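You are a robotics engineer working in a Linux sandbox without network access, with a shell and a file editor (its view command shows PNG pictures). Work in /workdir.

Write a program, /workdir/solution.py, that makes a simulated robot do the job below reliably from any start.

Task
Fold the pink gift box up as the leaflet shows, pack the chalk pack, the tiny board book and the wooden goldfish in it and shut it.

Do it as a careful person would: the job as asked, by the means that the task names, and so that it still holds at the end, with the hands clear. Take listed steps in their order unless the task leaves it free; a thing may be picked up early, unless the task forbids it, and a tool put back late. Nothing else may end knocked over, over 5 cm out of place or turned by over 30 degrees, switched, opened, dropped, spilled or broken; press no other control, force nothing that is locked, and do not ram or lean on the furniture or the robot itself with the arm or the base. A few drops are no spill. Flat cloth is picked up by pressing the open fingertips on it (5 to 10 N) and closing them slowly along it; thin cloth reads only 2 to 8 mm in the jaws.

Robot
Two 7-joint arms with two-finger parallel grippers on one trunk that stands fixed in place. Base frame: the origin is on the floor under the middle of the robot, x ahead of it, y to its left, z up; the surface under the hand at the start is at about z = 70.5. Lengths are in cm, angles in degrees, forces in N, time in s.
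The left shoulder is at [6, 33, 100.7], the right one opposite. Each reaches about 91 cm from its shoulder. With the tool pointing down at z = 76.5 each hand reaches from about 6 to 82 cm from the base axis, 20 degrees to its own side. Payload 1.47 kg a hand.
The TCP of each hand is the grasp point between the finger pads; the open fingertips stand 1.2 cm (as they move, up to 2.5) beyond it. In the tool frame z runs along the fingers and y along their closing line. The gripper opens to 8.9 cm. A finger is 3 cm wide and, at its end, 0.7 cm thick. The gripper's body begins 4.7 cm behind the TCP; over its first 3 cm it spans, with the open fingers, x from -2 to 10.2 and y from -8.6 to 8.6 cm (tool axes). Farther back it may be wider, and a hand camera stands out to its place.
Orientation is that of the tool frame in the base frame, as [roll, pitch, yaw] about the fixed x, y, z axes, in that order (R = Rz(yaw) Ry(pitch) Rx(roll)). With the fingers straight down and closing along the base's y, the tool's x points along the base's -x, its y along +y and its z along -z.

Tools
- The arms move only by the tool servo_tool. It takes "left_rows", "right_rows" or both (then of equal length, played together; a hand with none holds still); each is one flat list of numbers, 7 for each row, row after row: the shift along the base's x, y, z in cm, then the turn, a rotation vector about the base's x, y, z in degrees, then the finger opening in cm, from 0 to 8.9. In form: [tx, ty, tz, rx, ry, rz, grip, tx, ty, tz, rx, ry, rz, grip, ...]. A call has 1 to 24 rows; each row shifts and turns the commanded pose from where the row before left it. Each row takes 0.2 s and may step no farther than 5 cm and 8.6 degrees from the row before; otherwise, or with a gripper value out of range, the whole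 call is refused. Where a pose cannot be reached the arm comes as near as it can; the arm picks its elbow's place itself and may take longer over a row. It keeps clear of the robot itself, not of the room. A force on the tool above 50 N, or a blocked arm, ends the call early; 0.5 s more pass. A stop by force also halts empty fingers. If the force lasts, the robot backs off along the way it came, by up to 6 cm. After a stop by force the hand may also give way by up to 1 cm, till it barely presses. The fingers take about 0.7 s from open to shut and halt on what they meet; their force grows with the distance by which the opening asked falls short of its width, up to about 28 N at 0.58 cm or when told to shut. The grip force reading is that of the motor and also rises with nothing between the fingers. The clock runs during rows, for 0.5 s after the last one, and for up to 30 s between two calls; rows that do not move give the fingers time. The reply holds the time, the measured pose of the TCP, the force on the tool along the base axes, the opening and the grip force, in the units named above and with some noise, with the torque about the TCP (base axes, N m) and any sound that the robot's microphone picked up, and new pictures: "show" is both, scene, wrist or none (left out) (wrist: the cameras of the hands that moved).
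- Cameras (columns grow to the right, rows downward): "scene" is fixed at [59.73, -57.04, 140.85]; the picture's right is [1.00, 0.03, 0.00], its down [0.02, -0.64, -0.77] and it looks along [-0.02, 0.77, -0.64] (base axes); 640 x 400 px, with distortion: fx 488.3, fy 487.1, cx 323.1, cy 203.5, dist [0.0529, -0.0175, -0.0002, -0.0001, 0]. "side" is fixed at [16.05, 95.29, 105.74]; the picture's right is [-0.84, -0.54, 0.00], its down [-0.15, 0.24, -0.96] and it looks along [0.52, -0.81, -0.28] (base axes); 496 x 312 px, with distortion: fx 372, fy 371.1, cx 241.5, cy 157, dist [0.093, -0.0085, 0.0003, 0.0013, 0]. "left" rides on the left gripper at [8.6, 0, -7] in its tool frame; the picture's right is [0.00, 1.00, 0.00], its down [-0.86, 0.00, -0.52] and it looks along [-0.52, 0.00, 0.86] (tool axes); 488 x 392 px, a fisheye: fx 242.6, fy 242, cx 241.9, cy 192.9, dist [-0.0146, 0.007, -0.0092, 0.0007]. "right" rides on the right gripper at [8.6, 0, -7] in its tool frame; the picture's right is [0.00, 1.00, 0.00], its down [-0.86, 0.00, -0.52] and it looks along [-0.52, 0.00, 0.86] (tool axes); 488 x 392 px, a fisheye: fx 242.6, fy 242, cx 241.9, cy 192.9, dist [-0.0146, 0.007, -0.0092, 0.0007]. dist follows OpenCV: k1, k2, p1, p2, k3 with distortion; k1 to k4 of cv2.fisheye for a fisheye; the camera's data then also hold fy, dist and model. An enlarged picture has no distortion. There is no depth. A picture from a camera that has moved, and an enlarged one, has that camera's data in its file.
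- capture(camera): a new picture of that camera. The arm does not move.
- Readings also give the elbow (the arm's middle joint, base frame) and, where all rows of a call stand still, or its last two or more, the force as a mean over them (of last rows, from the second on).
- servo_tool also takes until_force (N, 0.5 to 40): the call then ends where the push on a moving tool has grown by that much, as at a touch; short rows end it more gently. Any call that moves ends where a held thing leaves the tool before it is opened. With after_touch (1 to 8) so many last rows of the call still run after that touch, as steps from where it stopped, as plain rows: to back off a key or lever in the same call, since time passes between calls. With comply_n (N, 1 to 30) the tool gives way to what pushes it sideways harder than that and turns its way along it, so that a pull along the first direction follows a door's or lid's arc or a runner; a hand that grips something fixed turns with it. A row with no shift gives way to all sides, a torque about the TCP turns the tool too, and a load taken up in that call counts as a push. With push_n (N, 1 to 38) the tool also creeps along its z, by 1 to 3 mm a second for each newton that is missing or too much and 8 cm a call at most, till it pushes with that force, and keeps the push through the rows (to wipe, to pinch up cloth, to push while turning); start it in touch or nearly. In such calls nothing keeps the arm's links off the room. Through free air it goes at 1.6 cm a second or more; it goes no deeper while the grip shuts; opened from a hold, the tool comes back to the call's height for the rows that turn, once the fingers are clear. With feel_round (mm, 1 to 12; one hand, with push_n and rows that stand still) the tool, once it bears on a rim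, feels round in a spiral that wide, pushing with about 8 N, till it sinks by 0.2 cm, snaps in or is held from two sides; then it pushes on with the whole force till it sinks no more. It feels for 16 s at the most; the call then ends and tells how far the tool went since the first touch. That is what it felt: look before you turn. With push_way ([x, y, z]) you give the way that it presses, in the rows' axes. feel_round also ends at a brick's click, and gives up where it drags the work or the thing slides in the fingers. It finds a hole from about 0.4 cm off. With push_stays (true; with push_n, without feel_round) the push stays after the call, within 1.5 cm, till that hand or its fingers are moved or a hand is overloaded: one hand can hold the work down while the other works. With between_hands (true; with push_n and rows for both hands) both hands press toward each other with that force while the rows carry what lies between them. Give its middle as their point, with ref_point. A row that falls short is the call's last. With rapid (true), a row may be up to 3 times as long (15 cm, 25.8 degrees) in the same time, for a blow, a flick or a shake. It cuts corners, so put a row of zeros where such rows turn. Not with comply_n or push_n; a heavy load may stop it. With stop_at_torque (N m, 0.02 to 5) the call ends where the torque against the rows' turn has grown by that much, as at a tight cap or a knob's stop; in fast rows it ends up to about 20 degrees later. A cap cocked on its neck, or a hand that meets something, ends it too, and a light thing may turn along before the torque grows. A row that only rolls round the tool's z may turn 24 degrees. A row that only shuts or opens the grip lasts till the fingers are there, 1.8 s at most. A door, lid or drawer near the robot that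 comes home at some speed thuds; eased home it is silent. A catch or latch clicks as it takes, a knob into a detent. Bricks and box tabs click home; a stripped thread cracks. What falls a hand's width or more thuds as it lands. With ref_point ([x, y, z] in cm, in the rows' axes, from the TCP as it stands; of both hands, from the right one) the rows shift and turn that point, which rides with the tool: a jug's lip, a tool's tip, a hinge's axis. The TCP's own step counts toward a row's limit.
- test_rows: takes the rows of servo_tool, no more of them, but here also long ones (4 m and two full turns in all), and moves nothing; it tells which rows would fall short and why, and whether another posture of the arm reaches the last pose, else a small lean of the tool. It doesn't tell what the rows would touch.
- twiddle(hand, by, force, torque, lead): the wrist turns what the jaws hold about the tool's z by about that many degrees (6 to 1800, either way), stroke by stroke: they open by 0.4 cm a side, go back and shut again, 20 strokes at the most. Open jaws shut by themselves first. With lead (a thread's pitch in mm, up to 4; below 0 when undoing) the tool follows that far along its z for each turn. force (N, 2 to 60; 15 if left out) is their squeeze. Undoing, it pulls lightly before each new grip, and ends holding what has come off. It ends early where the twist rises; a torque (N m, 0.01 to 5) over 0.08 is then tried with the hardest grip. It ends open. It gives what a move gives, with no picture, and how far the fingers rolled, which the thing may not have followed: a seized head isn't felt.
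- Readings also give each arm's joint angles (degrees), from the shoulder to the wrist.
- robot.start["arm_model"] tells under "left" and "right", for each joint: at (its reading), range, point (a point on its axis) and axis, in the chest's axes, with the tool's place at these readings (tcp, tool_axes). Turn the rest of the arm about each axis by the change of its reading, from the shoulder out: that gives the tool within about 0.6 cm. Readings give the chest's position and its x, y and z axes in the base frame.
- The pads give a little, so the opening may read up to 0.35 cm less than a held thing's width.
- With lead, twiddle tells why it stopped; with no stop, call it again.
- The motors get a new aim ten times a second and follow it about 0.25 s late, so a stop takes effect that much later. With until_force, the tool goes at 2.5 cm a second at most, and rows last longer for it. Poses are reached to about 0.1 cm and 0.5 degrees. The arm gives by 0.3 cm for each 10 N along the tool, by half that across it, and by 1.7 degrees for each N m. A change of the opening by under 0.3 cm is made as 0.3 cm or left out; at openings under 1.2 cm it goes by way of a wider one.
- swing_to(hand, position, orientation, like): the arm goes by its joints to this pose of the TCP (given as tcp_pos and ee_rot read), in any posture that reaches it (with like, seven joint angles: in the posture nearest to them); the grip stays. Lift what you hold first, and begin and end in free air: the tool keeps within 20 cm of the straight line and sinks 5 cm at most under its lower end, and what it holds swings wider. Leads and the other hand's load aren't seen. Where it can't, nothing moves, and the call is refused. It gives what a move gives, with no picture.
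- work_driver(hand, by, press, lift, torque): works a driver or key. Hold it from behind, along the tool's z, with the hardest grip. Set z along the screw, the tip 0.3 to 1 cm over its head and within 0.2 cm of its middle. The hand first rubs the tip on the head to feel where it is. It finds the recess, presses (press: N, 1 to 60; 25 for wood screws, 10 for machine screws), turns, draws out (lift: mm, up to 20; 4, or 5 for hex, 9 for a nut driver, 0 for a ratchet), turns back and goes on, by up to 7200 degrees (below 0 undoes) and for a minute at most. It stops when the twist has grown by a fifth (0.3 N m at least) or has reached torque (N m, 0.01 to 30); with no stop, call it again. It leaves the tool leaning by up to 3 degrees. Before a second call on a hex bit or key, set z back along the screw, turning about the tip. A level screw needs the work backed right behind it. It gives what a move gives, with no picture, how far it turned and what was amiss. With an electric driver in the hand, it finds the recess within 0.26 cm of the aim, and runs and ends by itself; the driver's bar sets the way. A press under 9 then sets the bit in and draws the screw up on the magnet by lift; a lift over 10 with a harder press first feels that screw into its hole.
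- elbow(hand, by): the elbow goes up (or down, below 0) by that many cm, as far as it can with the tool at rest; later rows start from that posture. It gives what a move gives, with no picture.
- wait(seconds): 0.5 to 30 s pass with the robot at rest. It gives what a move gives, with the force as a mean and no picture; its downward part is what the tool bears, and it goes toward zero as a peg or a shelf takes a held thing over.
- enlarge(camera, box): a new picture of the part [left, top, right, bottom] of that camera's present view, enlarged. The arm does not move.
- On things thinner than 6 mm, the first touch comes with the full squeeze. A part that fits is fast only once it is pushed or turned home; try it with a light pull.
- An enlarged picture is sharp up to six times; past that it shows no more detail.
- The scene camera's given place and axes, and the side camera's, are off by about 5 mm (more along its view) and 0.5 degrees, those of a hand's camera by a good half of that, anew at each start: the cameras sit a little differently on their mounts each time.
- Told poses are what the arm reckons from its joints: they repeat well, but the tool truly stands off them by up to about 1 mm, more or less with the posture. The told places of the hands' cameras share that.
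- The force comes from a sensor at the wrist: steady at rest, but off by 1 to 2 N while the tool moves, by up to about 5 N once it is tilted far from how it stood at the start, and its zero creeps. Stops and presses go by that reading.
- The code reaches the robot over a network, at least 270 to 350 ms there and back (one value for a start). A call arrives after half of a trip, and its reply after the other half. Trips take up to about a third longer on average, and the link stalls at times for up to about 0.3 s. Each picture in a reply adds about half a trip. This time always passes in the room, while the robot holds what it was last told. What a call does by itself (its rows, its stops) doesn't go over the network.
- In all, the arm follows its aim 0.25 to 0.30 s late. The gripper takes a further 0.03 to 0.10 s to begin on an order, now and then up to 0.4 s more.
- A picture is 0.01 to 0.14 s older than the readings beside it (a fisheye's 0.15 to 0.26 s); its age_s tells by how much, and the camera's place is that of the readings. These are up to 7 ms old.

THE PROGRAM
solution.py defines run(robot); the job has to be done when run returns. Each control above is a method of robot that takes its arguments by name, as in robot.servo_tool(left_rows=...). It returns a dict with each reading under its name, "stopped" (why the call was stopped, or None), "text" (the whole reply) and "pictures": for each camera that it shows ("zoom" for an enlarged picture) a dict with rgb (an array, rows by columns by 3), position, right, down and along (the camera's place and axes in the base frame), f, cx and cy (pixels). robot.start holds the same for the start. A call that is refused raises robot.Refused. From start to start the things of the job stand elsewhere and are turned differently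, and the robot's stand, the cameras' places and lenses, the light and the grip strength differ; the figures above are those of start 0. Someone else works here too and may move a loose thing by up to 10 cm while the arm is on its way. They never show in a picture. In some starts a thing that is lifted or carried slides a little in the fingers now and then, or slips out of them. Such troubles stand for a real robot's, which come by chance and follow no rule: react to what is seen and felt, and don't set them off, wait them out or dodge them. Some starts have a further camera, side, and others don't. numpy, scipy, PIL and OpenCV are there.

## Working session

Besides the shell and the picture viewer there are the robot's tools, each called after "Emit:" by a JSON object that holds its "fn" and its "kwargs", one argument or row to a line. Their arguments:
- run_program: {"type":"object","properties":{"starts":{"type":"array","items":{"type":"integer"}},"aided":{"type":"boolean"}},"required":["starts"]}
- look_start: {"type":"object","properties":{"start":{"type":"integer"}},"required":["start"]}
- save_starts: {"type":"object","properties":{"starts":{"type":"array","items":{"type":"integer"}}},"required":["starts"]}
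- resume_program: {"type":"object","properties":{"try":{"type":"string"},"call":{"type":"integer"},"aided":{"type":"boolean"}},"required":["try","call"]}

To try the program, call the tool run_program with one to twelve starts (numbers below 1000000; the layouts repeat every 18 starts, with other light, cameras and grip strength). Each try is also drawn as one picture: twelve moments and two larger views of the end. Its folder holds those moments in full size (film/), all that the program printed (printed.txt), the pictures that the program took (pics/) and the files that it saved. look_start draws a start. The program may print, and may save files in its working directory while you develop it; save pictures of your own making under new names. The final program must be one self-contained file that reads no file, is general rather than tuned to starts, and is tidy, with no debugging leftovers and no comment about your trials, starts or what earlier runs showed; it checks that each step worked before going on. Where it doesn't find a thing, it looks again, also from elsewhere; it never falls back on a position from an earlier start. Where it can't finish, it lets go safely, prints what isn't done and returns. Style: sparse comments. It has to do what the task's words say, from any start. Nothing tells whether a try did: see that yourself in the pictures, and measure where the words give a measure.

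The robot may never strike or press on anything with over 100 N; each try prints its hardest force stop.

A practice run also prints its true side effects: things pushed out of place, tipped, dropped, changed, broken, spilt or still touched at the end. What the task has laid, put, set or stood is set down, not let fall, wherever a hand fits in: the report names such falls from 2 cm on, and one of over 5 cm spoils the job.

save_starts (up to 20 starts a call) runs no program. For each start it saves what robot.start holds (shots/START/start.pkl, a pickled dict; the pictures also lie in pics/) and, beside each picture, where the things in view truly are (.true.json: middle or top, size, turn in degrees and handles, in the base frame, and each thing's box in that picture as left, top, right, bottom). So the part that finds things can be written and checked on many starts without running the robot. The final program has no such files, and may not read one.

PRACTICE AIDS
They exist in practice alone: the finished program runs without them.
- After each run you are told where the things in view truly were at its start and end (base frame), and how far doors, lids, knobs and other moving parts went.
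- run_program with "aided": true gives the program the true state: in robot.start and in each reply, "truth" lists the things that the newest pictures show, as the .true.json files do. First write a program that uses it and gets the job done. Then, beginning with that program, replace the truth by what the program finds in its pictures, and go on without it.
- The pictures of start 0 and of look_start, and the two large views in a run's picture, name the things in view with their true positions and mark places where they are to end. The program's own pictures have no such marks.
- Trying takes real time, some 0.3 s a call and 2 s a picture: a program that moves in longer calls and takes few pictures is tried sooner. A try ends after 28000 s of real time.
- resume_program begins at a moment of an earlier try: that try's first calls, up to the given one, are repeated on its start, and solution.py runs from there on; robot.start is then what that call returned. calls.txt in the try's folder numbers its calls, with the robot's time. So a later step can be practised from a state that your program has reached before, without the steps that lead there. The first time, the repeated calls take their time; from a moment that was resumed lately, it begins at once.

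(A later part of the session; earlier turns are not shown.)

```bash
cd /workdir; cat src/a_core.py
```

```text
"""Fold the pink mailer box, pack the three toys from the tray in it and shut it."""
import re
from collections import namedtuple

import cv2
import numpy as np
from scipy.spatial.transform import Rotation

TABLE = 70.5
TRAY = 71.1
CARD = 0.28
TOYS = {"chalk pack": (7.5, 4.2, 1.6), "wooden goldfish": (6.7, 3.6, 1.6), "tiny board book": (5.2, 5.2, 1.7)}
HAND = {1: "left", -1: "right"}
U, V, Z = np.eye(3)
FLIP = np.diag([1.0, -1.0, 1.0])
CAMERA = np.array([8.6, 0, -7])


class Failed(Exception):
    pass


# ---------------------------------------------------------------- geometry

def vec(*values):
    return np.array(values, float)


def unit(v):
    return v / np.linalg.norm(v)


def sind(a):
    return np.sin(np.radians(a))


def cosd(a):
    return np.cos(np.radians(a))


def wrap(a):
    return (a + 180) % 360 - 180


def azimuth(v):
    return np.degrees(np.arctan2(v[1], v[0]))


def heading(a):
    return vec(cosd(a), sind(a), 0)


def rot(v):
    return cv2.Rodrigues(np.radians(np.asarray(v, float)))[0]


def rotvec(R):
    return np.degrees(Rotation.from_matrix(R).as_rotvec())


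def span(a, b, step):
    return np.linspace(a, b, int(np.ceil(abs(b - a) / step)) + 1)


def tool(yaw, lean=0.0, toward=0.0):
    """Fingers down, camera side at azimuth yaw, the wrist leaning toward an azimuth."""
    return rot(lean * heading(toward + 90)) @ rot(yaw * Z) @ np.diag([1.0, -1.0, -1.0])


def tilt_of(R):
    size = np.hypot(R[0, 2], R[1, 2])
    return vec(R[1, 2], -R[0, 2], 0) / max(size, 1e-9) * np.degrees(np.arctan2(size, -R[2, 2]))


def yaw_of(R):
    return azimuth((R[0, 0] - R[1, 1], R[1, 0] + R[0, 1]))


def tip_length(grip):
    """How far the fingertips stand beyond the TCP."""
    return np.sqrt(5.5 ** 2 - (grip / 2 - 0.9) ** 2) - 2.99


def tips_at(point, R, grip, pad=None):
    """The pose with the fingertips at a point: their middle, or the pad on the side `pad`."""
    side = 0 if pad is None else np.sign(R[:, 1] @ pad) * grip / 2
    return point - R @ vec(0, side, tip_length(grip)), R, grip


def tips_of(pose):
    return pose[0] + pose[1][:, 2] * tip_length(pose[2])


def opened(pose, grip):
    return pose[0], pose[1], grip


def shifted(pose, by):
    return pose[0] + by, pose[1], pose[2]


def backed(pose, by):
    return shifted(pose, -by * pose[1][:, 2])


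# ---------------------------------------------------------------- the blank

def _both(half):
    return half + [(u, -v) for u, v in reversed(half) if v]


def _panels():
    """name: (parent, point on the crease, crease axis, outline); u runs to the lid, v to the left."""
    notch = [(-11.15 + 1.05 * cosd(a), 1.05 * sind(a)) for a in (90, 60, 30, 0)]
    corner = [(24.65 + 2.1 * sind(a), 5.1 + 2.1 * cosd(a)) for a in (0, 22.5, 45, 67.5, 90)]
    ear = [(5.68, 8.5), (5.68, 13.0), (6.1, 13.42), (9.38, 13.42), (10.73, 10.95), (10.93, 8.5)]
    inner = [(-5.15, 15.31), (-4.85, 20.82), (-3.85, 20.82), (-3.65, 21.1), (-2.05, 21.1), (-1.85, 20.82)]
    panels = {
        "floor": (None, None, None, _both([(-5.4, 8.83), (5.4, 8.83)])),
        "front": ("floor", -5.4 * U, V, _both([(-5.4, 8.5), (-11.15, 8.5)] + notch)),
        "back": ("floor", 5.4 * U, -V, _both([(5.4, 8.5), (11.2, 8.5)])),
        "lid": ("back", 11.2 * U, -V, _both([(11.2, 7.82), (21.55, 7.82)])),
        "flap": ("lid", 21.55 * U, -V, _both([(21.55, 7.2)] + corner)),
    }
    for s, name in HAND.items():
        for part, parent, crease, outline in (
                ("front ear", "front", 8.5, [(-u, v) for u, v in ear]),
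                ("back ear", "back", 8.5, ear),
                ("wing", "lid", 7.82, [(11.35, 7.82), (11.6, 8.8), (12.3, 9.85), (13.9, 11.35), (15.9, 12.55),
                                       (19.38, 12.55), (20.97, 7.82)]),
                ("outer", "floor", 8.83, [(-5.53, 8.83), (-5.53, 14.65), (5.53, 14.65), (5.53, 8.83)]),
                ("top", name + " outer", 14.65, [(-5.15, 14.65), (-5.15, 15.31), (5.15, 15.31), (5.15, 14.65)]),
                ("inner", name + " top", 15.31, inner + [(-u, v) for u, v in inner[::-1]])):
            panels[name + " " + part] = (parent, s * crease * V, s * U, [(u, s * v) for u, v in outline])
    return panels


def _rim(outline, step):
    corners = np.c_[outline, np.zeros(len(outline))]
    return np.concatenate([np.linspace(a, b, int(np.linalg.norm(b - a) / step) + 1, endpoint=False)
                           for a, b in zip(corners, np.roll(corners, -1, 0))])


PANELS = _panels()
RIMS = {name: _rim(panel[3], 2.0) for name, panel in PANELS.items()}


def panel_frames(angles):
    """For each panel, the turn and shift that take the flat blank's (u, v, 0) to its middle plane in the box frame."""
    frames = {}
    for name, (parent, point, axis, _) in PANELS.items():
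        R, t = frames[name] = frames.get(parent, (np.eye(3), CARD / 2 * Z))
        if angles.get(name):
            Q = rot(axis * angles[name])
            frames[name] = R @ Q, t + R @ (point - Q @ point)
    return frames


def outside_at(name, angles, u, v):
    """A point on a panel's outer face, and the panel's axes."""
    R, t = panel_frames(angles)[name]
    return t + R @ vec(u, v, -CARD / 2), R


class Box:
    def __init__(self, x, y, yaw, angles=()):
        self.place = vec(x, y, yaw)
        self.angles = dict.fromkeys(PANELS, 0.0) | dict(angles)

    @property
    def centre(self):
        return vec(*self.place[:2], TABLE)

    @property
    def axes(self):
        return rot(self.place[2] * Z)

    def point(self, p):
        return self.centre + np.asarray(p) @ self.axes.T

    def local(self, points):
        return (points - self.centre) @ self.axes

    def outline(self):
        """Points along the edges of all panels, in the box frame."""
        return np.concatenate([t + RIMS[name] @ R.T for name, (R, t) in panel_frames(self.angles).items()])

    def world(self, way, side=1):
        """Poses planned in the box frame for its left side, in the base frame for the given side."""
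        M = np.eye(3) if side > 0 else FLIP
        return [(self.point(M @ p), self.axes @ M @ R @ M, g) for p, R, g in way]


# ---------------------------------------------------------------- the arms

class Arm:
    GIRTH = vec(8, 8, 9, 9, 8, 6, 4.5, 6)

    def __init__(self, start, name):
        model, chest = start["arm_model"][name], vec(*start["chest position"])
        self.sign = 1 if name == "right" else -1
        self.at, self.limits = np.array(model["at"]), np.array(model["range"])
        self.points = np.array(model["point"]) + chest
        self.axes = np.array([unit(vec(*a)) for a in model["axis"]])
        self.tcp = np.array(model["tcp"]) + chest
        self.R = Rotation.from_matrix(np.array(model["tool_axes"]).T).as_matrix()
        self.shoulder = self.points[0]

    def twist(self, p, R):
        """The camera side's azimuth, counted from the direction in which the arm stretches."""
        return wrap(yaw_of(R) - azimuth(p - self.shoulder))

    def forward(self, q):
        R, t, points, axes = np.tile(np.eye(3), (len(q), 1, 1)), np.zeros((len(q), 3)), [], []
        for p, a, turn in zip(self.points, self.axes, np.radians(q - self.at).T):
            points.append(R @ p + t)
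            axes.append(R @ a)
            R = R @ Rotation.from_rotvec(np.outer(turn, a)).as_matrix()
            t = points[-1] - R @ p
        return R @ self.tcp + t, R @ self.R, np.stack(points, 1), np.stack(axes, 1)

    def solve(self, poses, spare=1.0):
        """Elbow-up joint angles for each pose, kept `spare` from their limits, and by how much they miss it."""
        p, R = np.array([pose[0] for pose in poses]), np.array([pose[1] for pose in poses])
        q = np.array([(self.sign * azimuth(a - self.shoulder), 25, 0, 100, 0, 50, -self.sign * self.twist(a, b))
                      for a, b in zip(p, R)])
        low, high = self.limits.T + [[spare], [-spare]]
        free = np.ones((len(q), 1, 7))
        for i in range(24):
            x, Q, points, axes = self.forward(q)
            miss = np.c_[(p - x) / 30, Rotation.from_matrix(R @ Q.mT).as_rotvec()][..., None]
            J = np.concatenate([np.cross(axes, x[:, None] - points) / 30, axes], 2).mT * free
            ease = -np.radians(q * [0, 0, 0.5 * (i < 12), 0, 0, 0, 0])[..., None]
            damping = (1e-4 + 0.02 * miss.mT @ miss) * np.eye(6)
            step = np.degrees(J.mT @ np.linalg.solve(J @ J.mT + damping, miss - J @ ease) + ease)[..., 0]
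            step /= np.maximum(1, np.abs(step).max(1, keepdims=True) / 20)
            q = np.clip(q + step, low, high)
            free = ((low < q) & (q < high) | (i < 12))[:, None]
        return q, 30 * np.linalg.norm(miss[..., 0], axis=1)

    def shortfall(self, poses, margin=1.0):
        """Zero for each pose that the arm reaches with `margin` cm and some degrees in each joint to spare."""
        farther = [(p + margin * unit(p - 15 * R[:, 2] - self.shoulder), R) for p, R, _ in poses]
        wound = np.abs([self.twist(p, R) for p, R in farther]) - 168 + 4 * margin
        across = [21 + 1.6 * margin - np.linalg.norm((p - 20 * R[:, 2] - FLIP @ self.shoulder)[:2]) for p, R, _ in poses]
        q, miss = self.solve(farther, 1 + 3 * margin)
        folded = 19.7 + 1.4 * margin - np.linalg.norm(self.forward(q)[2][:, 5] - self.shoulder, axis=1)
        return np.maximum(0, [miss - 0.1, wound / 5, across, folded]).sum(0)

    def balls(self, poses):
        """For each pose, the middles of balls of radius GIRTH that stand for the arm and its hand."""
        p, R, joints, _ = self.forward(self.solve(poses)[0])
        shoulder, elbow, wrist = joints[:, 0], joints[:, 3], joints[:, 5]
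        return np.stack([(shoulder + elbow) / 2, elbow, 0.65 * elbow + 0.35 * wrist, 0.3 * elbow + 0.7 * wrist,
                         wrist, joints[:, 6], p - 9 * R[..., 2], p + R @ CAMERA], 1)


class Robot:
    """Collects the hands' ways, as lists of (TCP, axes, opening), and plays them in as few calls as it can."""

    def __init__(self, robot):
        self.api, self.reading = robot, robot.start
        self.arms = {s: Arm(robot.start, name) for s, name in HAND.items()}
        self.queue = {s: [] for s in HAND}
        self.sent = {s: self.measured(s) for s in HAND}
        self.carrying, self.clicks = False, 0

    def call(self, control, **arguments):
        self.reading = getattr(self.api, control)(**arguments)
        self.clicks += "".join(re.findall("heard:.*", self.reading["text"])).count("click")
        return self.reading

    def measured(self, s):
        r, name = self.reading, HAND[s]
        R = Rotation.from_euler("xyz", r[name + "_ee_rot"], degrees=True).as_matrix()
        return vec(*r[name + "_tcp_pos"]), R, float(np.clip(r[name + "_grip_width"], 0, 8.9))

    def aim(self, s):
        return self.queue[s][-1] if self.queue[s] else self.sent[s]

    def pose(self, s):
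        self.play()
        return self.measured(s)

    def force(self, s):
        self.play()
        return vec(*self.reading.get(HAND[s] + "_mean force", self.reading[HAND[s] + "_wrist_force"]))

    def crowding(self, s, poses, others):
        """Zero for each pose in which this arm keeps well clear of the other one in all of its poses."""
        mine, theirs = self.arms[s].balls(poses), self.arms[-s].balls(others)
        gaps = np.linalg.norm(mine[:, None, :, None] - theirs[:, None], axis=-1) - Arm.GIRTH - Arm.GIRTH[:, None]
        return np.maximum(0, 7 - gaps.min((1, 2, 3)))

    def move(self, s, way, step=3.0, turn=7.0, rest=0, together=False, **options):
        """A move with options of the servo tool is played at once; it returns whether until_force ended it."""
        if options or self.queue[-s] and not together:
            self.play()
        for p1, R1, g1 in way:
            p, R, g = self.aim(s)
            spin = rotvec(R1 @ R.T)
            n = max(1, int(np.ceil(max(np.linalg.norm(p1 - p) / step, np.linalg.norm(spin) / turn) - 1e-6)))
            self.queue[s] += [(p + (p1 - p) * f, rot(spin * f) @ R, g + (g1 - g) * f) for f in np.arange(1, n + 1) / n]
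        self.queue[s] += [self.aim(s)] * rest
        return bool(options) and self.play(**options)

    def play(self, show="none", **options):
        count = max(map(len, self.queue.values()))
        ways = {s: way + way[-1:] * (count - len(way)) for s, way in self.queue.items() if way}
        self.queue, first = {s: [] for s in HAND}, 0
        while first < count:
            last, rows = min(count, first + 24), {}
            for s, way in ways.items():
                steps = [[*(b[0] - a[0]), *rotvec(b[1] @ a[1].T), b[2]] for a, b in zip([self.sent[s]] + way[first:], way[first:last])]
                rows[HAND[s] + "_rows"] = np.ravel(steps).round(5).tolist()
            reply = self.call("servo_tool", **rows, **options, **({"show": show} if last == count and show != "none" else {}))
            why = reply["stopped"] or ""
            for s, way in ways.items():
                missed = "out of reach" in reply["text"] and np.linalg.norm(self.measured(s)[0] - way[last - 1][0]) > 1.2
                self.sent[s] = opened(self.measured(s), way[last - 1][2]) if why else way[last - 1]
                if missed and not why:
                    raise Failed("the %s hand can't reach" % HAND[s])
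            if "left the tool" in why and not self.carrying:
                row = int(re.search(r"row (\d+)", why + " row 24").group(1))
                for s, way in ways.items():
                    self.move(s, way[min(first + row, last) - 1:], 4.5, 8.4, together=True)
                return self.play(show, **options)
            if why and "until_force" in options and not re.search("limit|blocked|left the tool", why):
                return True
            if why:
                raise Failed(why.split(" (the readings")[0])
            first = last
        return False

    def stay(self, s, rows, **options):
        return self.move(s, [], rest=rows, **options)

    def grip(self, s, opening, step=9.0):
        self.move(s, [opened(self.aim(s), g) for g in span(self.aim(s)[2], opening, step)[1:]], rest=2)

    def wait(self, seconds):
        self.play()
        self.call("wait", seconds=seconds)

    def settle(self, *hands, show="none"):
        """In free air a hand is where it is told to be, whatever a push or a stop has added to its aim."""
        for s in hands:
            self.stay(s, 2, together=True)
        self.play(show)
        self.sent.update({s: opened(self.measured(s), self.sent[s][2]) for s in hands})

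    def raise_elbow(self, s):
        sag = self.arms[s].balls([self.pose(s)])[0, 1, 2] - self.reading[HAND[s] + "_elbow"][2]
        if sag > 3:
            self.call("elbow", hand=HAND[s], by=float(sag))

    def straighten(self, s):
        """Takes the arm back to its elbow-up posture if it has wandered off; only well clear of things."""
        p, R, _ = self.pose(s)
        natural, miss = self.arms[s].solve([(p, R)])
        if miss[0] < 0.1 and np.abs(natural[0] - self.reading[HAND[s] + "_joint angles"]).max() > 55:
            try:
                self.call("swing_to", hand=HAND[s], position=p.tolist(), like=natural[0].tolist(),
                          orientation=Rotation.from_matrix(R).as_euler("xyz", degrees=True).tolist())
            except self.api.Refused:
                return
            self.settle(s)

    def glide(self, s, pose, together=False):
        """A move in free air: it rises early, sinks late and turns the wrist the way round in which it has room."""
        arm, ends = self.arms[s], (self.aim(s), pose)
        (a, b), (tilt0, tilt1) = map(tips_of, ends), (tilt_of(end[1]) for end in ends)
        twist0, twist1 = (arm.twist(tips_of(end), end[1]) for end in ends)
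        corner = vec(*min(a, b, key=lambda point: point[2])[:2], max(a[2], b[2]))
        length = 2 * max(np.linalg.norm(corner - a), np.linalg.norm(corner - b))
        sweep = twist1 - twist0 + azimuth(b - arm.shoulder) - azimuth(a - arm.shoulder)
        n, way = int(max(length / 4.6, np.hypot(np.linalg.norm(tilt1 - tilt0), sweep) / 7.3)) + 1, []
        for f in np.arange(1, n + 1) / n:
            point = (1 - f) ** 2 * a + 2 * f * (1 - f) * corner + f ** 2 * b
            yaw = azimuth(point - arm.shoulder) + twist0 + (twist1 - twist0) * f
            way.append(tips_at(point, rot(tilt0 + (tilt1 - tilt0) * f) @ tool(yaw), ends[0][2] + (pose[2] - ends[0][2]) * f))
        self.move(s, way, step=4.95, turn=8.55, together=together)
```

```bash
cd /workdir; cat src/b_sight.py src/b_tfit.py
```

```text
# ---------------------------------------------------------------- pictures

CELL = 0.25
CORNER = vec(25, -55)
GROUND = np.stack(np.meshgrid(np.arange(25, 105, CELL), np.arange(-55, 75, CELL), [0.0], indexing="ij"), -1)[:, :, 0]


def sample(image, pixels):
    flat = pixels.reshape(-1, pixels.shape[-2], 2).astype(np.float32)
    return cv2.remap(image, flat[..., 0], flat[..., 1], cv2.INTER_LINEAR).reshape(pixels.shape[:-1] + image.shape[2:])


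def pinkness(rgb):
    r, g, b = np.moveaxis(np.log(rgb + 3), -1, 0)
    return r + b - 2 * g


class View:
    """A hand camera's picture; `mount` is the shift and turn by which that camera is off its told place."""

    def __init__(self, picture, mount, other_hand):
        self.picture, self.mount, self.other_hand = picture, mount, other_hand
        self.rgb = cv2.GaussianBlur(picture["rgb"].astype(np.float32), (0, 0), 0.7)
        self.axes = Rotation.from_matrix(np.array([picture[k] for k in ("right", "down", "along")]).T).as_matrix()
        self.centre, self.focal = vec(picture["cx"], picture["cy"]), vec(picture["f"], picture["fy"])
        rows, columns = np.indices(self.rgb.shape[:2])
        x, y = (columns - self.centre[0]) / self.focal[0], (rows - self.centre[1]) / self.focal[1]
        between_fingers = (np.abs(x) < 0.28) & (y < 0.56)
        self.open = ((np.hypot(x, y) < 0.98) & ((y < 0.11) | between_fingers)).astype(np.float32)

    @property
    def position(self):
        return self.picture["position"] + self.axes @ self.mount[:3]

    def project(self, points):
        local = (points - self.position) @ (self.axes @ rot(self.mount[3:]))
        radius = np.hypot(local[..., 0], local[..., 1]) + 1e-9
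        angle = np.arctan2(radius, local[..., 2])
        bent = np.minimum(angle, 1.2)
        angle = angle * (1 + bent ** 2 * np.polyval(self.picture["dist"][::-1], bent ** 2))
        return self.centre + self.focal * local[..., :2] * (angle / radius)[..., None]

    def from_above(self, height):
        """The picture laid on a level plane, and where it shows that plane."""
        pixels = self.project(GROUND + height * Z)
        return sample(self.rgb, pixels), sample(self.open, pixels) > 0.99


def cells(points):
    index = np.round((points[..., :2] - CORNER) / CELL).astype(int)
    return tuple(np.clip(index[..., i], 0, GROUND.shape[i] - 1) for i in (0, 1))


def stamp(outlines, yaw, radius):
    mask, n = np.zeros((2 * radius + 1,) * 2, np.uint8), radius
    for outline in outlines:
        points = np.asarray(outline) @ rot(yaw * Z)[:2, :2].T / CELL + n
        cv2.fillPoly(mask, [np.round(points[:, ::-1] * 16).astype(np.int32)], 1, shift=4)
    return mask.astype(np.float32)


def match(evidence, outlines, yaws, rim):
    """Where a flat shape lies best: evidence for it inside, against it in a rim all round. Returns x, y, yaw, score."""
    radius = int((max(np.linalg.norm(o, axis=1).max() for o in outlines) + rim) / CELL) + 2
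    padded, best = np.pad(evidence.astype(np.float32), radius), (0, 0, 0, -1)
    for yaw in yaws:
        inside = stamp(outlines, yaw, radius)
        around = cv2.dilate(inside, np.ones((int(2 * rim / CELL) + 1,) * 2)) - inside
        scores = cv2.matchTemplate(padded, (inside / inside.sum() - around / around.sum()) / 2, cv2.TM_CCORR)
        at = np.unravel_index(scores.argmax(), scores.shape)
        if scores[at] > best[3]:
            best = (*GROUND[at][:2], yaw, scores[at])
    return vec(*best)


def rectangle(length, width):
    return np.array([(1, 1), (-1, 1), (-1, -1), (1, -1)]) * (length / 2, width / 2)


TRAY_SHAPE = rectangle(27, 20)


def find_blank(views):
    evidence = np.zeros(GROUND.shape[:2])
    for view in views:
        rgb, seen = view.from_above(TABLE + CARD)
        evidence += seen * np.clip((pinkness(rgb) - 0.08) / 0.1, -1, 1)
    outlines = [panel[3] for panel in PANELS.values()]
    yaw = match(np.clip(evidence, -1, 1), outlines, range(-180, 180, 8), 2.0)[2]
    found = match(np.clip(evidence, -1, 1), outlines, yaw + np.arange(-5, 6), 2.0)
    return found[:3] if found[3] > 0.65 else None


def footprint(outlines, place, rim=0.0):
    mask = np.zeros(GROUND.shape[:2], np.uint8)
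    for outline in outlines:
        points = (np.asarray(outline) @ rot(place[2] * Z)[:2, :2].T + place[:2] - CORNER) / CELL
        cv2.fillPoly(mask, [np.round(points[:, ::-1] * 16).astype(np.int32)], 1, shift=4)
    return distance_to(mask > 0) <= rim


def distance_to(mask):
    return cv2.distanceTransform((~mask).astype(np.uint8), cv2.DIST_L2, 5) * CELL


class Room:
    """The table's near edge, the tray, and how far each spot is from the tray and from other things."""

    def __init__(self, views, place):
        flat = [panel[3] for panel in PANELS.values()]
        blank = footprint(flat, place, 1.5)
        tint, seen = self.off_table_colour(views, footprint(flat, place, 5) & ~blank & (GROUND[..., 0] > place[0] - 4))
        lighter = np.where(seen & ~blank, np.clip(tint[..., 0], 0, 0.25), np.nan)[:, np.abs(GROUND[0, :, 1] - place[1]) < 30]
        rows = np.array([np.median(row[~np.isnan(row)]) if (~np.isnan(row)).sum() > 20 else 0.25 for row in lighter])
        steps = np.convolve(np.pad(rows, 6, "edge"), [-1] * 6 + [0] + [1] * 6, "valid")
        self.edge = GROUND[np.argmax(steps * (GROUND[:, 0, 0] < place[0])), 0, 0]
        table = seen & ~blank & (GROUND[..., 0] > self.edge + 1)
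        odd = np.clip(np.linalg.norm(tint, axis=-1) / 0.06 - 1, -1, 1)
        self.tray = match(table * odd - 0.5 * blank, [TRAY_SHAPE], range(0, 180, 3), 1.5)
        tray = footprint([TRAY_SHAPE], self.tray, 0.3)
        things = table & (np.linalg.norm(tint, axis=-1) > 0.13) & ~footprint([TRAY_SHAPE], self.tray, 2.5)
        self.from_things = distance_to(cv2.morphologyEx(things.astype(np.uint8), cv2.MORPH_OPEN, np.ones((5, 5))) > 0)
        self.from_tray = distance_to(tray) - distance_to(~tray)

    @staticmethod
    def off_table_colour(views, table):
        """Each spot's colour against that of the table, from the view that is nearest to it."""
        total, weight = np.zeros(GROUND.shape[:2] + (2,)), np.zeros(GROUND.shape[:2] + (1,))
        for view in views:
            rgb, seen = view.from_above(TABLE)
            rgb = cv2.GaussianBlur(rgb, (0, 0), 1.2)
            colour = np.stack([pinkness(rgb), np.log((rgb[..., 0] + 3) / (rgb[..., 1] + 3))], -1)
            if (seen & table).sum() > 300:
                nearness = seen[..., None] * (40 / np.linalg.norm(GROUND + TABLE * Z - view.position, axis=-1, keepdims=True)) ** 12
                total += (colour - np.median(colour[seen & table], axis=0)) * nearness
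                weight += nearness
        return total / (weight + 1e-12), weight[..., 0] > 0

    def clearance(self, points):
        """How far points in the base frame are from other things, and the low ones from the tray with its toys."""
        at = cells(points)
        return np.minimum(self.from_things[at] - 1, np.maximum(self.from_tray[at], points[..., 2] - TRAY - 1.7))


def toy_mask(toy, rgb):
    r, g, b = np.moveaxis(np.log(rgb + 3), -1, 0)
    if toy == "chalk pack":
        return (b - r > 0.25) & (b - g > 0.1)
    return (r - g > 0.38) & (g - b > 0.45) if toy == "wooden goldfish" else (g - r > 0.25) & (g - b > 0.2)


def find_toy(toy, view, floor, where):
    """Middle, heading of the long side, length and width of a toy that lies on this floor, within the mask `where`."""
    length, width, height = TOYS[toy]
    rgb, seen = view.from_above(floor + 0.8 * height)
    mask = cv2.morphologyEx((toy_mask(toy, rgb) & seen).astype(np.uint8), cv2.MORPH_CLOSE, np.ones((3, 3)))
    whole, best = distance_to(~seen) > 0.5, (0.55, None)
    for contour in cv2.findContours(mask, cv2.RETR_EXTERNAL, cv2.CHAIN_APPROX_NONE)[0]:
        at = contour[:, 0, 1], contour[:, 0, 0]
        if len(contour) < 30 or not whole[at].all() or where[at].mean() < 0.6:
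            continue
        middle, sides, yaw = cv2.minAreaRect(GROUND[at][:, :2].astype(np.float32))
        misfit = abs(np.log(max(sides) / (length + 0.3))) + abs(np.log(max(min(sides), 0.1) / (width + 0.3)))
        if misfit < best[0]:
            best = (misfit, vec(*middle, yaw + 90 * (sides[1] > sides[0]), max(sides), min(sides)))
    return best[1]


# ---------------------------------------------------------------- fitting the box to pictures

def _creased(name):
    """For each stretch of a panel's rim, whether another panel joins it there."""
    middles = (RIMS[name] + FOLLOWING[name])[:, :2] / 2
    others = [np.float32(panel[3]) for other, panel in PANELS.items() if name == panel[0] or other == PANELS[name][0]]
    return np.array([any(cv2.pointPolygonTest(o, tuple(m), True) > -0.02 for o in others) for m in middles])


def _mark(u0, u1, v0, v1, shade):
    return _rim([(u0, v0), (u1, v0), (u1, v1), (u0, v1)], 3.0), shade


MARKS = {("floor", True): [_mark(1.75 * a, 3.95 * a, 7.95 * b, 8.3 * b, 0) for a in (1, -1) for b in (1, -1)],
         ("lid", False): [_mark(18.2, 19.8, -7.8, 7.8, 0), _mark(11.2, 21.5, 3.85, 5.5, 0),
                          _mark(12.6, 14.4, -4.2, 0.5, 110), _mark(15.4, 17.2, -5.3, 1.6, 110)]}
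FOLLOWING = {name: np.roll(rim, -1, 0) for name, rim in RIMS.items()}
CREASED = {name: _creased(name) for name in PANELS}
OUTWARD = {name: np.cross(FOLLOWING[name] - rim, Z) * cv2.contourArea(np.float32(rim[:, :2]), True) for name, rim in RIMS.items()}
SOFT = 0.3
HAND_PARTS = [((-1.8, 1.8), (1.5, 5.4), (2.7, -5)), ((-6, 4), (5.4, 5.2), (-4.5, -16)),
              ((3, 10.8), (2.4, 2.4), (-6, -13)), ((-5, 5), (5, 6), (-15, -34))]


class Silhouette:
    """How pink each pixel of a view is, to be compared with the box drawn as that camera would see it."""
    FINE = 3

    def __init__(self, view):
        self.view, self.clear = view, view.open.copy()
        p, R, grip = view.other_hand
        for xs, ys, zs in HAND_PARTS:
            corners = np.array([(x, side * (y + grip / 2), z) for x in xs for y, z in zip(ys, zs) for side in (1, -1)])
            self.blot(self.clear, p + corners @ R.T)
        pink = pinkness(view.rgb)
        bright = view.rgb.sum(-1) > 45
        level = np.percentile(pink[(pink > 0.12) & bright & (self.clear > 0)].tolist() + [0.3], 35)
        smooth, near = cv2.blur(pink, (3, 3)), np.ones((7, 7))
        ground = np.minimum(cv2.erode(smooth, near), level - 0.3)
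        self.pink = np.clip((pink - ground) / (level - ground), 0, 1) * (cv2.dilate(smooth * bright, near) > level - 0.12)
        self.window = self.blur = self.open = None

    def blot(self, mask, points):
        cv2.fillConvexPoly(mask, cv2.convexHull(self.view.project(points).round().astype(np.int32)), 0)

    def frame(self, box, blur):
        """Sets the part of the picture that counts; toys and deep shade inside the box don't."""
        outside, near = np.ones_like(self.clear), np.ones((5, 5))
        if min(box.angles["left outer"], box.angles["right outer"]) > 35 and box.angles["lid"] < 60:
            self.blot(outside, box.point(np.c_[rectangle(9.8, 15.4), [5.5] * 4]))
        patches = cv2.dilate(cv2.erode((self.pink < 0.6) * (1 - outside), near), near, iterations=2)
        self.open = self.clear * (1 - patches)
        pixels, pad = self.view.project(box.point(box.outline())), 12 + 2 * blur ** 2
        low = np.clip(pixels.min(0) - pad, 0, np.array(self.pink.shape[::-1]) - 20).astype(int)
        high = np.maximum(pixels.max(0) + pad, low + 20).astype(int)
        self.window, self.blur = (slice(low[1], high[1]), slice(low[0], high[0])), blur

    def draw(self, box):
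        eye, slabs = box.local(self.view.position), []
        for name, (R, t) in panel_frames(box.angles).items():
            rim, seen_from = RIMS[name], (eye - t) @ R
            half, facing = Z * CARD / 2 * np.sign(seen_from[2]), np.sum((seen_from - rim) * OUTWARD[name], 1) > 0
            sides = np.stack([rim + half, rim - half, FOLLOWING[name] - half, FOLLOWING[name] + half], 1)
            face = 255 if half[2] > 0 else np.interp(-unit(seen_from - rim.mean(0))[2], [0.05, 0.2], [60, 255])
            shapes = [(rim[None] + half, face), (sides[facing & CREASED[name]], 255), (sides[facing & ~CREASED[name]], 90)]
            shapes += [(mark[None] + half, shade) for mark, shade in MARKS.get((name, half[2] > 0), ())]
            middle = t + R @ rim.mean(0)
            slabs.append((np.linalg.norm(middle - eye) + 100 * (middle[2] < 0.7), [(t + points @ R.T, shade) for points, shade in shapes]))
        shapes = [shape for _, shapes in sorted(slabs, key=lambda slab: -slab[0]) for shape in shapes if len(shape[0])]
        pixels = self.view.project(box.point(np.concatenate([points.reshape(-1, 3) for points, _ in shapes])))
        pixels = (((pixels - (self.window[1].start, self.window[0].start) + 0.5) * self.FINE - 0.5) * 16).round().astype(np.int32)
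        canvas = np.zeros(np.multiply(self.pink[self.window].shape, self.FINE), np.uint8)
        for (points, shade), part in zip(shapes, np.split(pixels, np.cumsum([points.size // 3 for points, _ in shapes]))):
            cv2.fillPoly(canvas, part.reshape(len(points), -1, 2), shade, shift=4)
        return cv2.resize(canvas, None, fx=1 / self.FINE, fy=1 / self.FINE, interpolation=cv2.INTER_AREA).astype(np.float32) / 255

    def misfit(self, box):
        drawn = np.maximum(0, 1.25 * cv2.GaussianBlur(self.draw(box), (0, 0), 1.15) - 0.25)
        error = (drawn - self.pink[self.window]) * self.open[self.window]
        step = max(1, int(self.blur))
        return cv2.GaussianBlur(error, (0, 0), self.blur)[::step, ::step].ravel() * step

    def mismatch(self, box):
        """The share of the drawn box that isn't pink in the picture."""
        drawn = (cv2.erode(self.draw(box), np.ones((3, 3))) > 0.95) * self.open[self.window]
        return np.sum(drawn * (self.pink[self.window] < 0.3)) / max(drawn.sum(), 1) + (drawn.sum() < 800)


def cost_of(error, surprise):
    return np.sum(np.hypot(error, SOFT) - SOFT) * 2 * SOFT + np.sum(surprise ** 2)


def least_misfit(misfit, x, belief, spread, nudge, rounds):
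    """Gauss-Newton from x, given a belief that holds to within `spread`; large errors count for less."""
    error = misfit(x)
    for _ in range(rounds):
        J = np.array([(misfit(x + step) - misfit(x - step)) / (2 * step.sum()) for step in np.diag(nudge)])
        weighted = J * (SOFT / np.hypot(error, SOFT))
        step = -np.linalg.solve(weighted @ J.T + np.diag(spread ** -2.0), weighted @ error + (x - belief) / spread ** 2)
        tried = [(x + f * step, misfit(x + f * step)) for f in (0.5, 1, 2)] + [(x, error)]
        before, (x, error) = x, min(tried, key=lambda pair: cost_of(pair[1], (pair[0] - belief) / spread))
        if np.abs((x - before) / nudge).max() < 0.25:
            break
    return x


def misfits(silhouettes, box):
    return np.concatenate([silhouette.misfit(box) for silhouette in silhouettes])


def calibrate(box, silhouettes, mounts):
    """Finds the place of the flat blank together with the true mounts of the hands' cameras."""
    def misfit(x):
        mounts[1][:], mounts[-1][:] = x[3:9], x[9:]
        return misfits(silhouettes, Box(*x[:3]))

    x = belief = np.r_[box.place, np.zeros(12)]
    for blur in (3, 1.2):
        for silhouette in silhouettes:
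            silhouette.frame(box, blur)
        nudge = blur * np.r_[0.1, 0.1, 0.35, ([0.1] * 3 + [0.17] * 3) * 2]
        x = least_misfit(misfit, x, belief, np.r_[3, 3, 5, [0.3] * 12], nudge, 3)
    misfit(x)
    box.place = x[:3]
    return max(silhouette.mismatch(box) for silhouette in silhouettes)


def fit_box(box, silhouettes, loose):
    """The box as the pictures show it; `loose` gives the angles that may be off, and by how much."""
    names = list(loose)

    def box_of(x):
        return Box(*x[:3], box.angles | dict(zip(names, x[3:])))

    def misfit(x):
        return misfits(silhouettes, box_of(x))

    belief = x = np.r_[box.place, [box.angles[name] for name in names]]
    spread, nudge = np.r_[2, 2, 5, list(loose.values())], np.r_[0.12, 0.12, 0.5, [1.5] * len(names)]
    for blur in (5, 2.2, 1):
        for silhouette in silhouettes:
            silhouette.frame(box_of(x), blur)
        for i in 3 + np.flatnonzero(spread[3:] > 10) if blur > 1 else ():
            options = [np.where(np.arange(len(x)) == i, angle, x) for angle in np.arange(0, 121, 2 * blur)] + [x]
            x = min(options, key=lambda option: cost_of(misfit(option), (option - belief) / spread))
        x = least_misfit(misfit, x, belief, spread, nudge * blur, 4)
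    return box_of(x)


def search_box(box, silhouettes):
    """The best of a coarse grid of places round the last one."""
    for silhouette in silhouettes:
        silhouette.frame(box, 8)
    shifts = [(x, y, yaw) for x in span(-12, 12, 3) for y in span(-12, 12, 3) for yaw in (-24, 0, 24)]
    return best_of([Box(*(box.place + shift), box.angles) for shift in shifts], silhouettes)


def best_of(boxes, silhouettes):
    return min(boxes, key=lambda box: cost_of(misfits(silhouettes, box), 0))
```

```bash
cd /workdir; cat src/c_ways.py
```

```text
# ---------------------------------------------------------------- ways of the fingertips (box frame, left side)

HIGH = 26.0
BESIDE, ABOVE, LOW = vec(-99, 19, 12), vec(-99, -99, HIGH), vec(-99, -99, 12)
FINGERTIPS = np.array([(x * a, y * b, z) for a in (1, -1) for b in (1, -1) for x, y, z in (
    (1.2, 0.65, 0), (1.48, 0.65, -0.12), (1.6, 0.65, -0.4), (0.7, 1.3, -1.0))])


def between(keys, steps=6):
    return [key for a, b in zip(keys, keys[1:]) for key in np.linspace(a, b, steps, endpoint=False)] + [keys[-1]]


def porch(pose, by, side):
    """The way in to a pose: from at least so far out and up as `side` says, then along the fingers."""
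    near = backed(pose, by)
    return [shifted(near, np.maximum(0, side - tips_of(near))), near]


def poke(point, normal, R):
    """Shut fingers that touch a face at this point."""
    return tips_at(point - normal * np.max(FINGERTIPS @ R.T @ normal), R, 0.0)


def pad_behind(edge, along, normal, R, grip, depth, outward):
    """The outer pad behind a panel's edge, with the fingertip `depth` past that edge."""
    if R[:, 2] @ normal < 0:
        return tips_at(edge + depth * R[:, 2], R, grip, outward)
    return tips_at(edge - depth * along - 1.3 * abs(R[:, 0] @ normal) * normal, R, grip, outward)


def look_pose(around, height, away, askew):
    R = tool(around - askew, 18, around)
    return away * heading(around) + height * Z - R @ CAMERA, R, 8.9


USUAL = (120, 105, 90, 135, 60, 150)
LID_PRESS = tips_at(vec(-3.6, 0, 6.1), tool(90), 0.0)


def front_way(a):
    edge, axes = outside_at("front", {"front": a}, -11.15, 3.5)
    R = rot(-np.interp(a, [0, 45, 90], [30, 15, 0]) * V) @ rot(-np.interp(a, [45, 100], [0, 15]) * U) @ tool(90)
    grip = np.interp(a, [60, 110], [5.5, 3.0])
    return pad_behind(edge, -axes[:, 0], axes[:, 2], R, grip, np.interp(a, [0, 45], [2.0, 1.3]), -U)


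WING_EDGE, WING_OUTWARD = vec(20.2, 10.2, 0), vec(0.948, 0.317, 0)


def prise_way(lid, past):
    """Shut fingers flat against the wing's edge, `past` beyond it."""
    point, _ = outside_at("left wing", {"lid": lid}, *(WING_EDGE - past * WING_OUTWARD)[:2])
    return poke(point, -WING_OUTWARD, tool(108.5))


def back_lift_way(a, lid):
    """The outer pad under the flap's left edge; it turns to stay flat on that edge."""
    edge, _ = outside_at("flap", {"back": a, "lid": lid}, np.interp(a, [0, 62], [23.5, 24.5]), 7.2)
    R = rot(-34 * U) @ tool(-np.degrees(np.arctan2(sind(34) * sind(a + lid), cosd(a + lid))))
    return tips_at(edge + min(2.6, (edge[2] - 0.55) / cosd(34)) * R[:, 2], R, 4.0, U + V)


def back_way(a, lid, u, lean=0.0):
    """Shut fingers behind the lid with their tips at u; short of upright their side meets the flap's edge."""
    edge, axes = outside_at("lid", {"back": a, "lid": lid}, 26.75, -2)
    R = rot(lean * V) @ tool(0, max(0, 20 - 2 * lean), 90)
    if a + lid + lean < 90:
        return tips_at(edge + R @ vec(1.6, 0, 27.15 - u), R, 0.0)
    return poke(edge - (26.75 - u) * axes[:, 0], axes[:, 2], R)


def ear_way(wall, wall_angle, b):
    """Shut fingers low on the ear, where their push hardly tilts its wall."""
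    ear, front = "left " + wall + " ear", wall == "front"
    point, axes = outside_at(ear, {wall: wall_angle, ear: b}, -7.4 if front else np.interp(b, [0, 50], [7.6, 7.1]), 12.1)
    toward = np.interp(b, [90, 150], [110, 95]) if front else np.interp(b, [0, 70, 150], [62, 116, 126])
    return poke(point, axes[:, 2], tool(20, 48 if front else np.interp(b, [0, 45], [48, 54]), toward))


def lid_grip(back, lid, out=0):
    """The pads on the lid from above; they lie across its crease with the flap."""
    point, axes = outside_at("lid", {"back": back, "lid": lid}, 20.4, 3.3)
    R = rot(-(back + lid - 90) * V) @ tool(90, out, 90)
    return tips_at(point + CARD / 2 * axes[:, 2], R, CARD)


def side_tool(out, forward):
    return rot(-out * U) @ rot(-forward * V) @ tool(0)


def side_angles(a, b):
    top = np.interp(b, [0, 26, 48, 115, 162, 180], [0, 14, 27, 97, 97, 82])
    return {"left outer": a, "left top": top, "left inner": b - top}


def side_way(a, b, depth):
    """The outer pad behind the inner wall, with the outer wall raised by a and the inner one by b more."""
    edge, axes = outside_at("left inner", side_angles(a, b), -1.5, 20.82)
    R = side_tool(38, np.interp(a, [40, 85], [0, 15]))
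    return pad_behind(edge, axes[:, 1], axes[:, 2], R, 5.0, depth, V)


SIDE_KEYS = [(7, 8, 2.0), (20, 14, 2.2), (40, 20, 2.6), (90, 25, 3.0), (90, 67, 2.55), (90, 110, 2.1)]


def side_fork_way(a, b):
    """The outer finger backs the outer wall while the inner one rolls the inner wall over; the palm ends above their top."""
    point, axes = outside_at("left inner", side_angles(a, b), 1.5, 15.31 + np.interp(b, [90, 150, 180], [2.8, 3.9, 3.1]))
    R = side_tool(np.interp(a + b, [140, 180, 225], [36, 25, 0]), 40)
    point = point - 1.3 * abs(R[:, 0] @ axes[:, 2]) * axes[:, 2]
    outer = np.interp(b, [50, 90, 120, 180], [10.4, 9.4, 9.15, 8.98]) + 8 * cosd(a)
    return tips_at(point, R, min(4.5, (outer - point[1]) / abs(R[1, 1])), -V)


def stow_pose(u, v, height, lean, grip):
    return tips_at(vec(u, v, height), tool(180, lean, 180), grip)


PEEK = stow_pose(-2, 0, 15, 15, 8.9)


def wing_way(back, lid, b):
    point, axes = outside_at("left wing", {"back": back, "lid": lid, "left wing": b}, 17.3, 11.4)
    toward = np.interp(b, [0, 70, 160], [70, 110, 135])
    return poke(point, axes[:, 2], tool(toward + 180, 68, toward))


def flap_grip(back, lid, f):
    """From the side, so that bending the flap only rolls the wrist."""
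    point, axes = outside_at("flap", {"back": back, "lid": lid, "flap": f}, 25.5, 4.5)
    R = rot(-(back + lid + f - 90) * V) @ tool(90, 82, 90)
    return tips_at(point + CARD / 2 * axes[:, 2], R, CARD)


FLAP_KEYS = [(2.6, 20.5), (2.4, 19.3), (1.3, 17.8), (0.5, 16.4), (0.2, 15.4), (-0.1, 14.6)]
WEDGE_KEYS = [(16, 108, 2.5, 4.2, 15), (18, 109, 2.7, 4.2, 15), (30, 112, 4.2, 4.1, 8), (45, 117, 5.5, 4.0, 0),
              (56, 120, 5.5, 4.0, 0), (62, 120, 5.5, 3.9, 0), (67, 119, 5.5, 3.6, 0)]
LID_KEYS = [(67, 15, 5.8, 5.5), (69, 12, 7.0, 5.5), (76, 5, 7.5, 5.2), (83, 0, 7.5, 4.5)]


def flap_way(u, z):
    """The front finger presses the flap down; the back one waits behind the lid."""
    return tips_at(vec(u, 1.15, z), tool(90, np.interp(z, [14.6, 19.3], [15, 28]), 90), 7.0, -U)


def wedge_way(lid, flap, on_lid, on_flap, out):
    """One fingertip on the lid and one on the flap, each so far from the crease between them."""
    angles = {"back": 90, "lid": lid, "flap": flap}
    a, b = outside_at("lid", angles, 21.55 - on_lid, 1)[0], outside_at("flap", angles, 21.55 + on_flap, 1)[0]
    tilt = rot(-np.degrees(np.arctan2(a[2] - b[2], a[0] - b[0])) * V)
    return tips_at(a + tilt @ Z * 1.25 * sind(out), tilt @ tool(90, out, 90), np.linalg.norm(a - b), U)


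def lid_way(lid, lean, grip, on_lid):
    point, _ = outside_at("lid", {"back": 90, "lid": lid}, 21.55 - on_lid, 1)
    return tips_at(point, rot(-lean * V) @ tool(90), grip, U)


# How the other hand holds the box, and from which side it comes; a hold with an opening is a pinch.
Hold = namedtuple("Hold", "pose side opening", defaults=(BESIDE, None))
DRAG = Hold(tips_at(vec(8.3, 8.3, CARD), tool(90), 7.0), LOW)
HOLD_MIDDLE = Hold(poke(vec(2.8, 1.0, CARD), -Z, tool(0, 40, 90)))
HOLD_FLOOR = Hold(poke(vec(0.7, 6.0, CARD), -Z, tool(228, 40, 90)))
HOLD_SIDE = Hold(poke(vec(0.3, 13.8, CARD), -Z, tool(0, 40, 90)))
CLAMP = Hold(tips_at(vec(-5.4, 4.2, 3.2), tool(90, 30, 90), CARD), BESIDE, 3.5)
SIDE_CLAMP = Hold(tips_at(vec(-0.7, 8.5, 4.5), tool(0, 47, 180), 0.9), BESIDE, 3.5)
LID_CLAMP = Hold(lid_grip(90, 0, 35), ABOVE, 6.0)
BACKING = Hold(poke(vec(5.4, 0, 4.3), -U, tool(-30, 60, 55)))


# ---------------------------------------------------------------- where the box has to lie for each step

class Needs:
    """Poses of the working hand, holds of the other one, and spots (u, v) that must be on the table or past its edge."""

    def __init__(self, work, holds, on_table=((-5.4, 4.2), (-5.4, -4.2)), off_table=(), least_x=0.0):
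        self.work, self.holds, self.least_x = work, holds, least_x
        self.other = [pose for hold in holds for pose in entered([hold.pose], 8 if hold.opening else 6, hold.side)]
        self.on_table, self.off_table = (np.array([(*p, 0) for p in spots]).reshape(-1, 3) for spots in (on_table, off_table))

    def ways(self, s):
        return [(hand, way) for hand, way in ((s, self.work), (-s, self.other)) if way]

    def lack_of_room(self, s, places, room, margin):
        body = np.array([(0, 1, 2.4), (0, -1, 2.4), (0, 8.6, -6), (0, -8.6, -6), (10.4, 0, -8), (0, 0, -20)])
        points = [pose[0] + (body + np.outer([1, -1, 0, 0, 0, 0], V) * pose[2] / 2) @ pose[1].T
                  for pose in (Box(0, 0, 0).world(way, hand) for hand, way in self.ways(s)) for pose in pose]
        lack = np.maximum(0, 1.8 + margin - room.clearance(placed(np.concatenate(points) - TABLE * Z, places)).min(1))
        lack += np.maximum(0, self.least_x + margin - places[:, 0]) / 3
        on, off = (placed(spots * (1, s, 1), places)[..., 0] - room.edge for spots in (self.on_table, self.off_table))
        return lack + np.maximum(0, 0.3 + 0.7 * margin - on).sum(1) + np.maximum(0, off + 0.9 + 0.9 * margin).sum(1)

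    def lack_of_reach(self, s, places, arms, margin):
        return sum(arms[hand].shortfall([pose for place in places for pose in Box(*place).world(way, hand)], 0.7 + 1.8 * margin)
                   .reshape(len(places), -1).max(1) for hand, way in self.ways(s))


def placed(points, places):
    """Points of the box frame in the base frame, for each of several places of the box."""
    turns = Rotation.from_euler("z", places[:, 2:], degrees=True).as_matrix()
    return points @ turns.mT + np.c_[places[:, :2], np.full(len(places), TABLE)][:, None]


def entered(way, by, side):
    return porch(way[0], by, side) + way


FOR_FRONT = Needs(entered([shifted(front_way(0), -2 * U)] + [front_way(a) for a in (45, 90, 148)], 2, LOW),
                  [HOLD_MIDDLE], on_table=[(-2, 0)], off_table=[(-10, 1.9), (-10, 5.1)])
FOR_BACK = Needs(entered([prise_way(0, -2.5)], 0, LOW) + entered([shifted(back_lift_way(0, 12), 2.5 * V), back_lift_way(63, 35)], 0, LOW)
                 + entered([shifted(back_way(28, 18, 23.5), 3 * U), back_way(98, 33, 24)], 0, LOW + 6 * Z)
                 + entered([back_way(68, 17, 12, 24), back_way(148, 12, 11.6, 5)], 0, ABOVE),
                 [HOLD_MIDDLE, HOLD_FLOOR, HOLD_SIDE], on_table=[(-1, 0), (-2, -7), (-2, -14.2)])
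FOR_EARS = Needs([pose for wall in ("back", "front") for pose in entered([ear_way(wall, 85, b) for b in (-20, 30, 90, 158)], 7, BESIDE)],
                 [CLAMP], least_x=47.0)
FOR_SIDE = Needs(entered([shifted(side_way(*SIDE_KEYS[0]), V)] + [side_way(*key) for key in SIDE_KEYS[2:]], 5, BESIDE)
                 + [side_fork_way(25, 57), side_fork_way(90, 120)] + entered([side_fork_way(90, 180)], 6, BESIDE), [CLAMP])
FOR_SQUARING = Needs(entered([lid_grip(75, 18), lid_grip(98, -20)], 9, ABOVE), [CLAMP])
FOR_PACKING = Needs([stow_pose(0.7, v, z, lean, 5) for v, lean in ((-3.2, 10), (3.2, 10), (0, 20)) for z in (1.2, 9)] + [PEEK], [])
FOR_WING = Needs(entered([wing_way(90, 0, b) for b in (-25, 70, 165)], 7, BESIDE), [LID_CLAMP])
FOR_FLAP = Needs(entered([flap_grip(90, 0, 0), flap_grip(90, 0, 92)], 9, BESIDE), [SIDE_CLAMP])
FOR_SHUTTING = Needs(entered([flap_way(*FLAP_KEYS[0]), flap_way(*FLAP_KEYS[-1]), wedge_way(*WEDGE_KEYS[3]), LID_PRESS], 4.5, ABOVE),
                     [BACKING._replace(pose=shifted(BACKING.pose, 2 * U))], on_table=[(-7, 0), (-4.5, 9), (-4.5, -9)])
```

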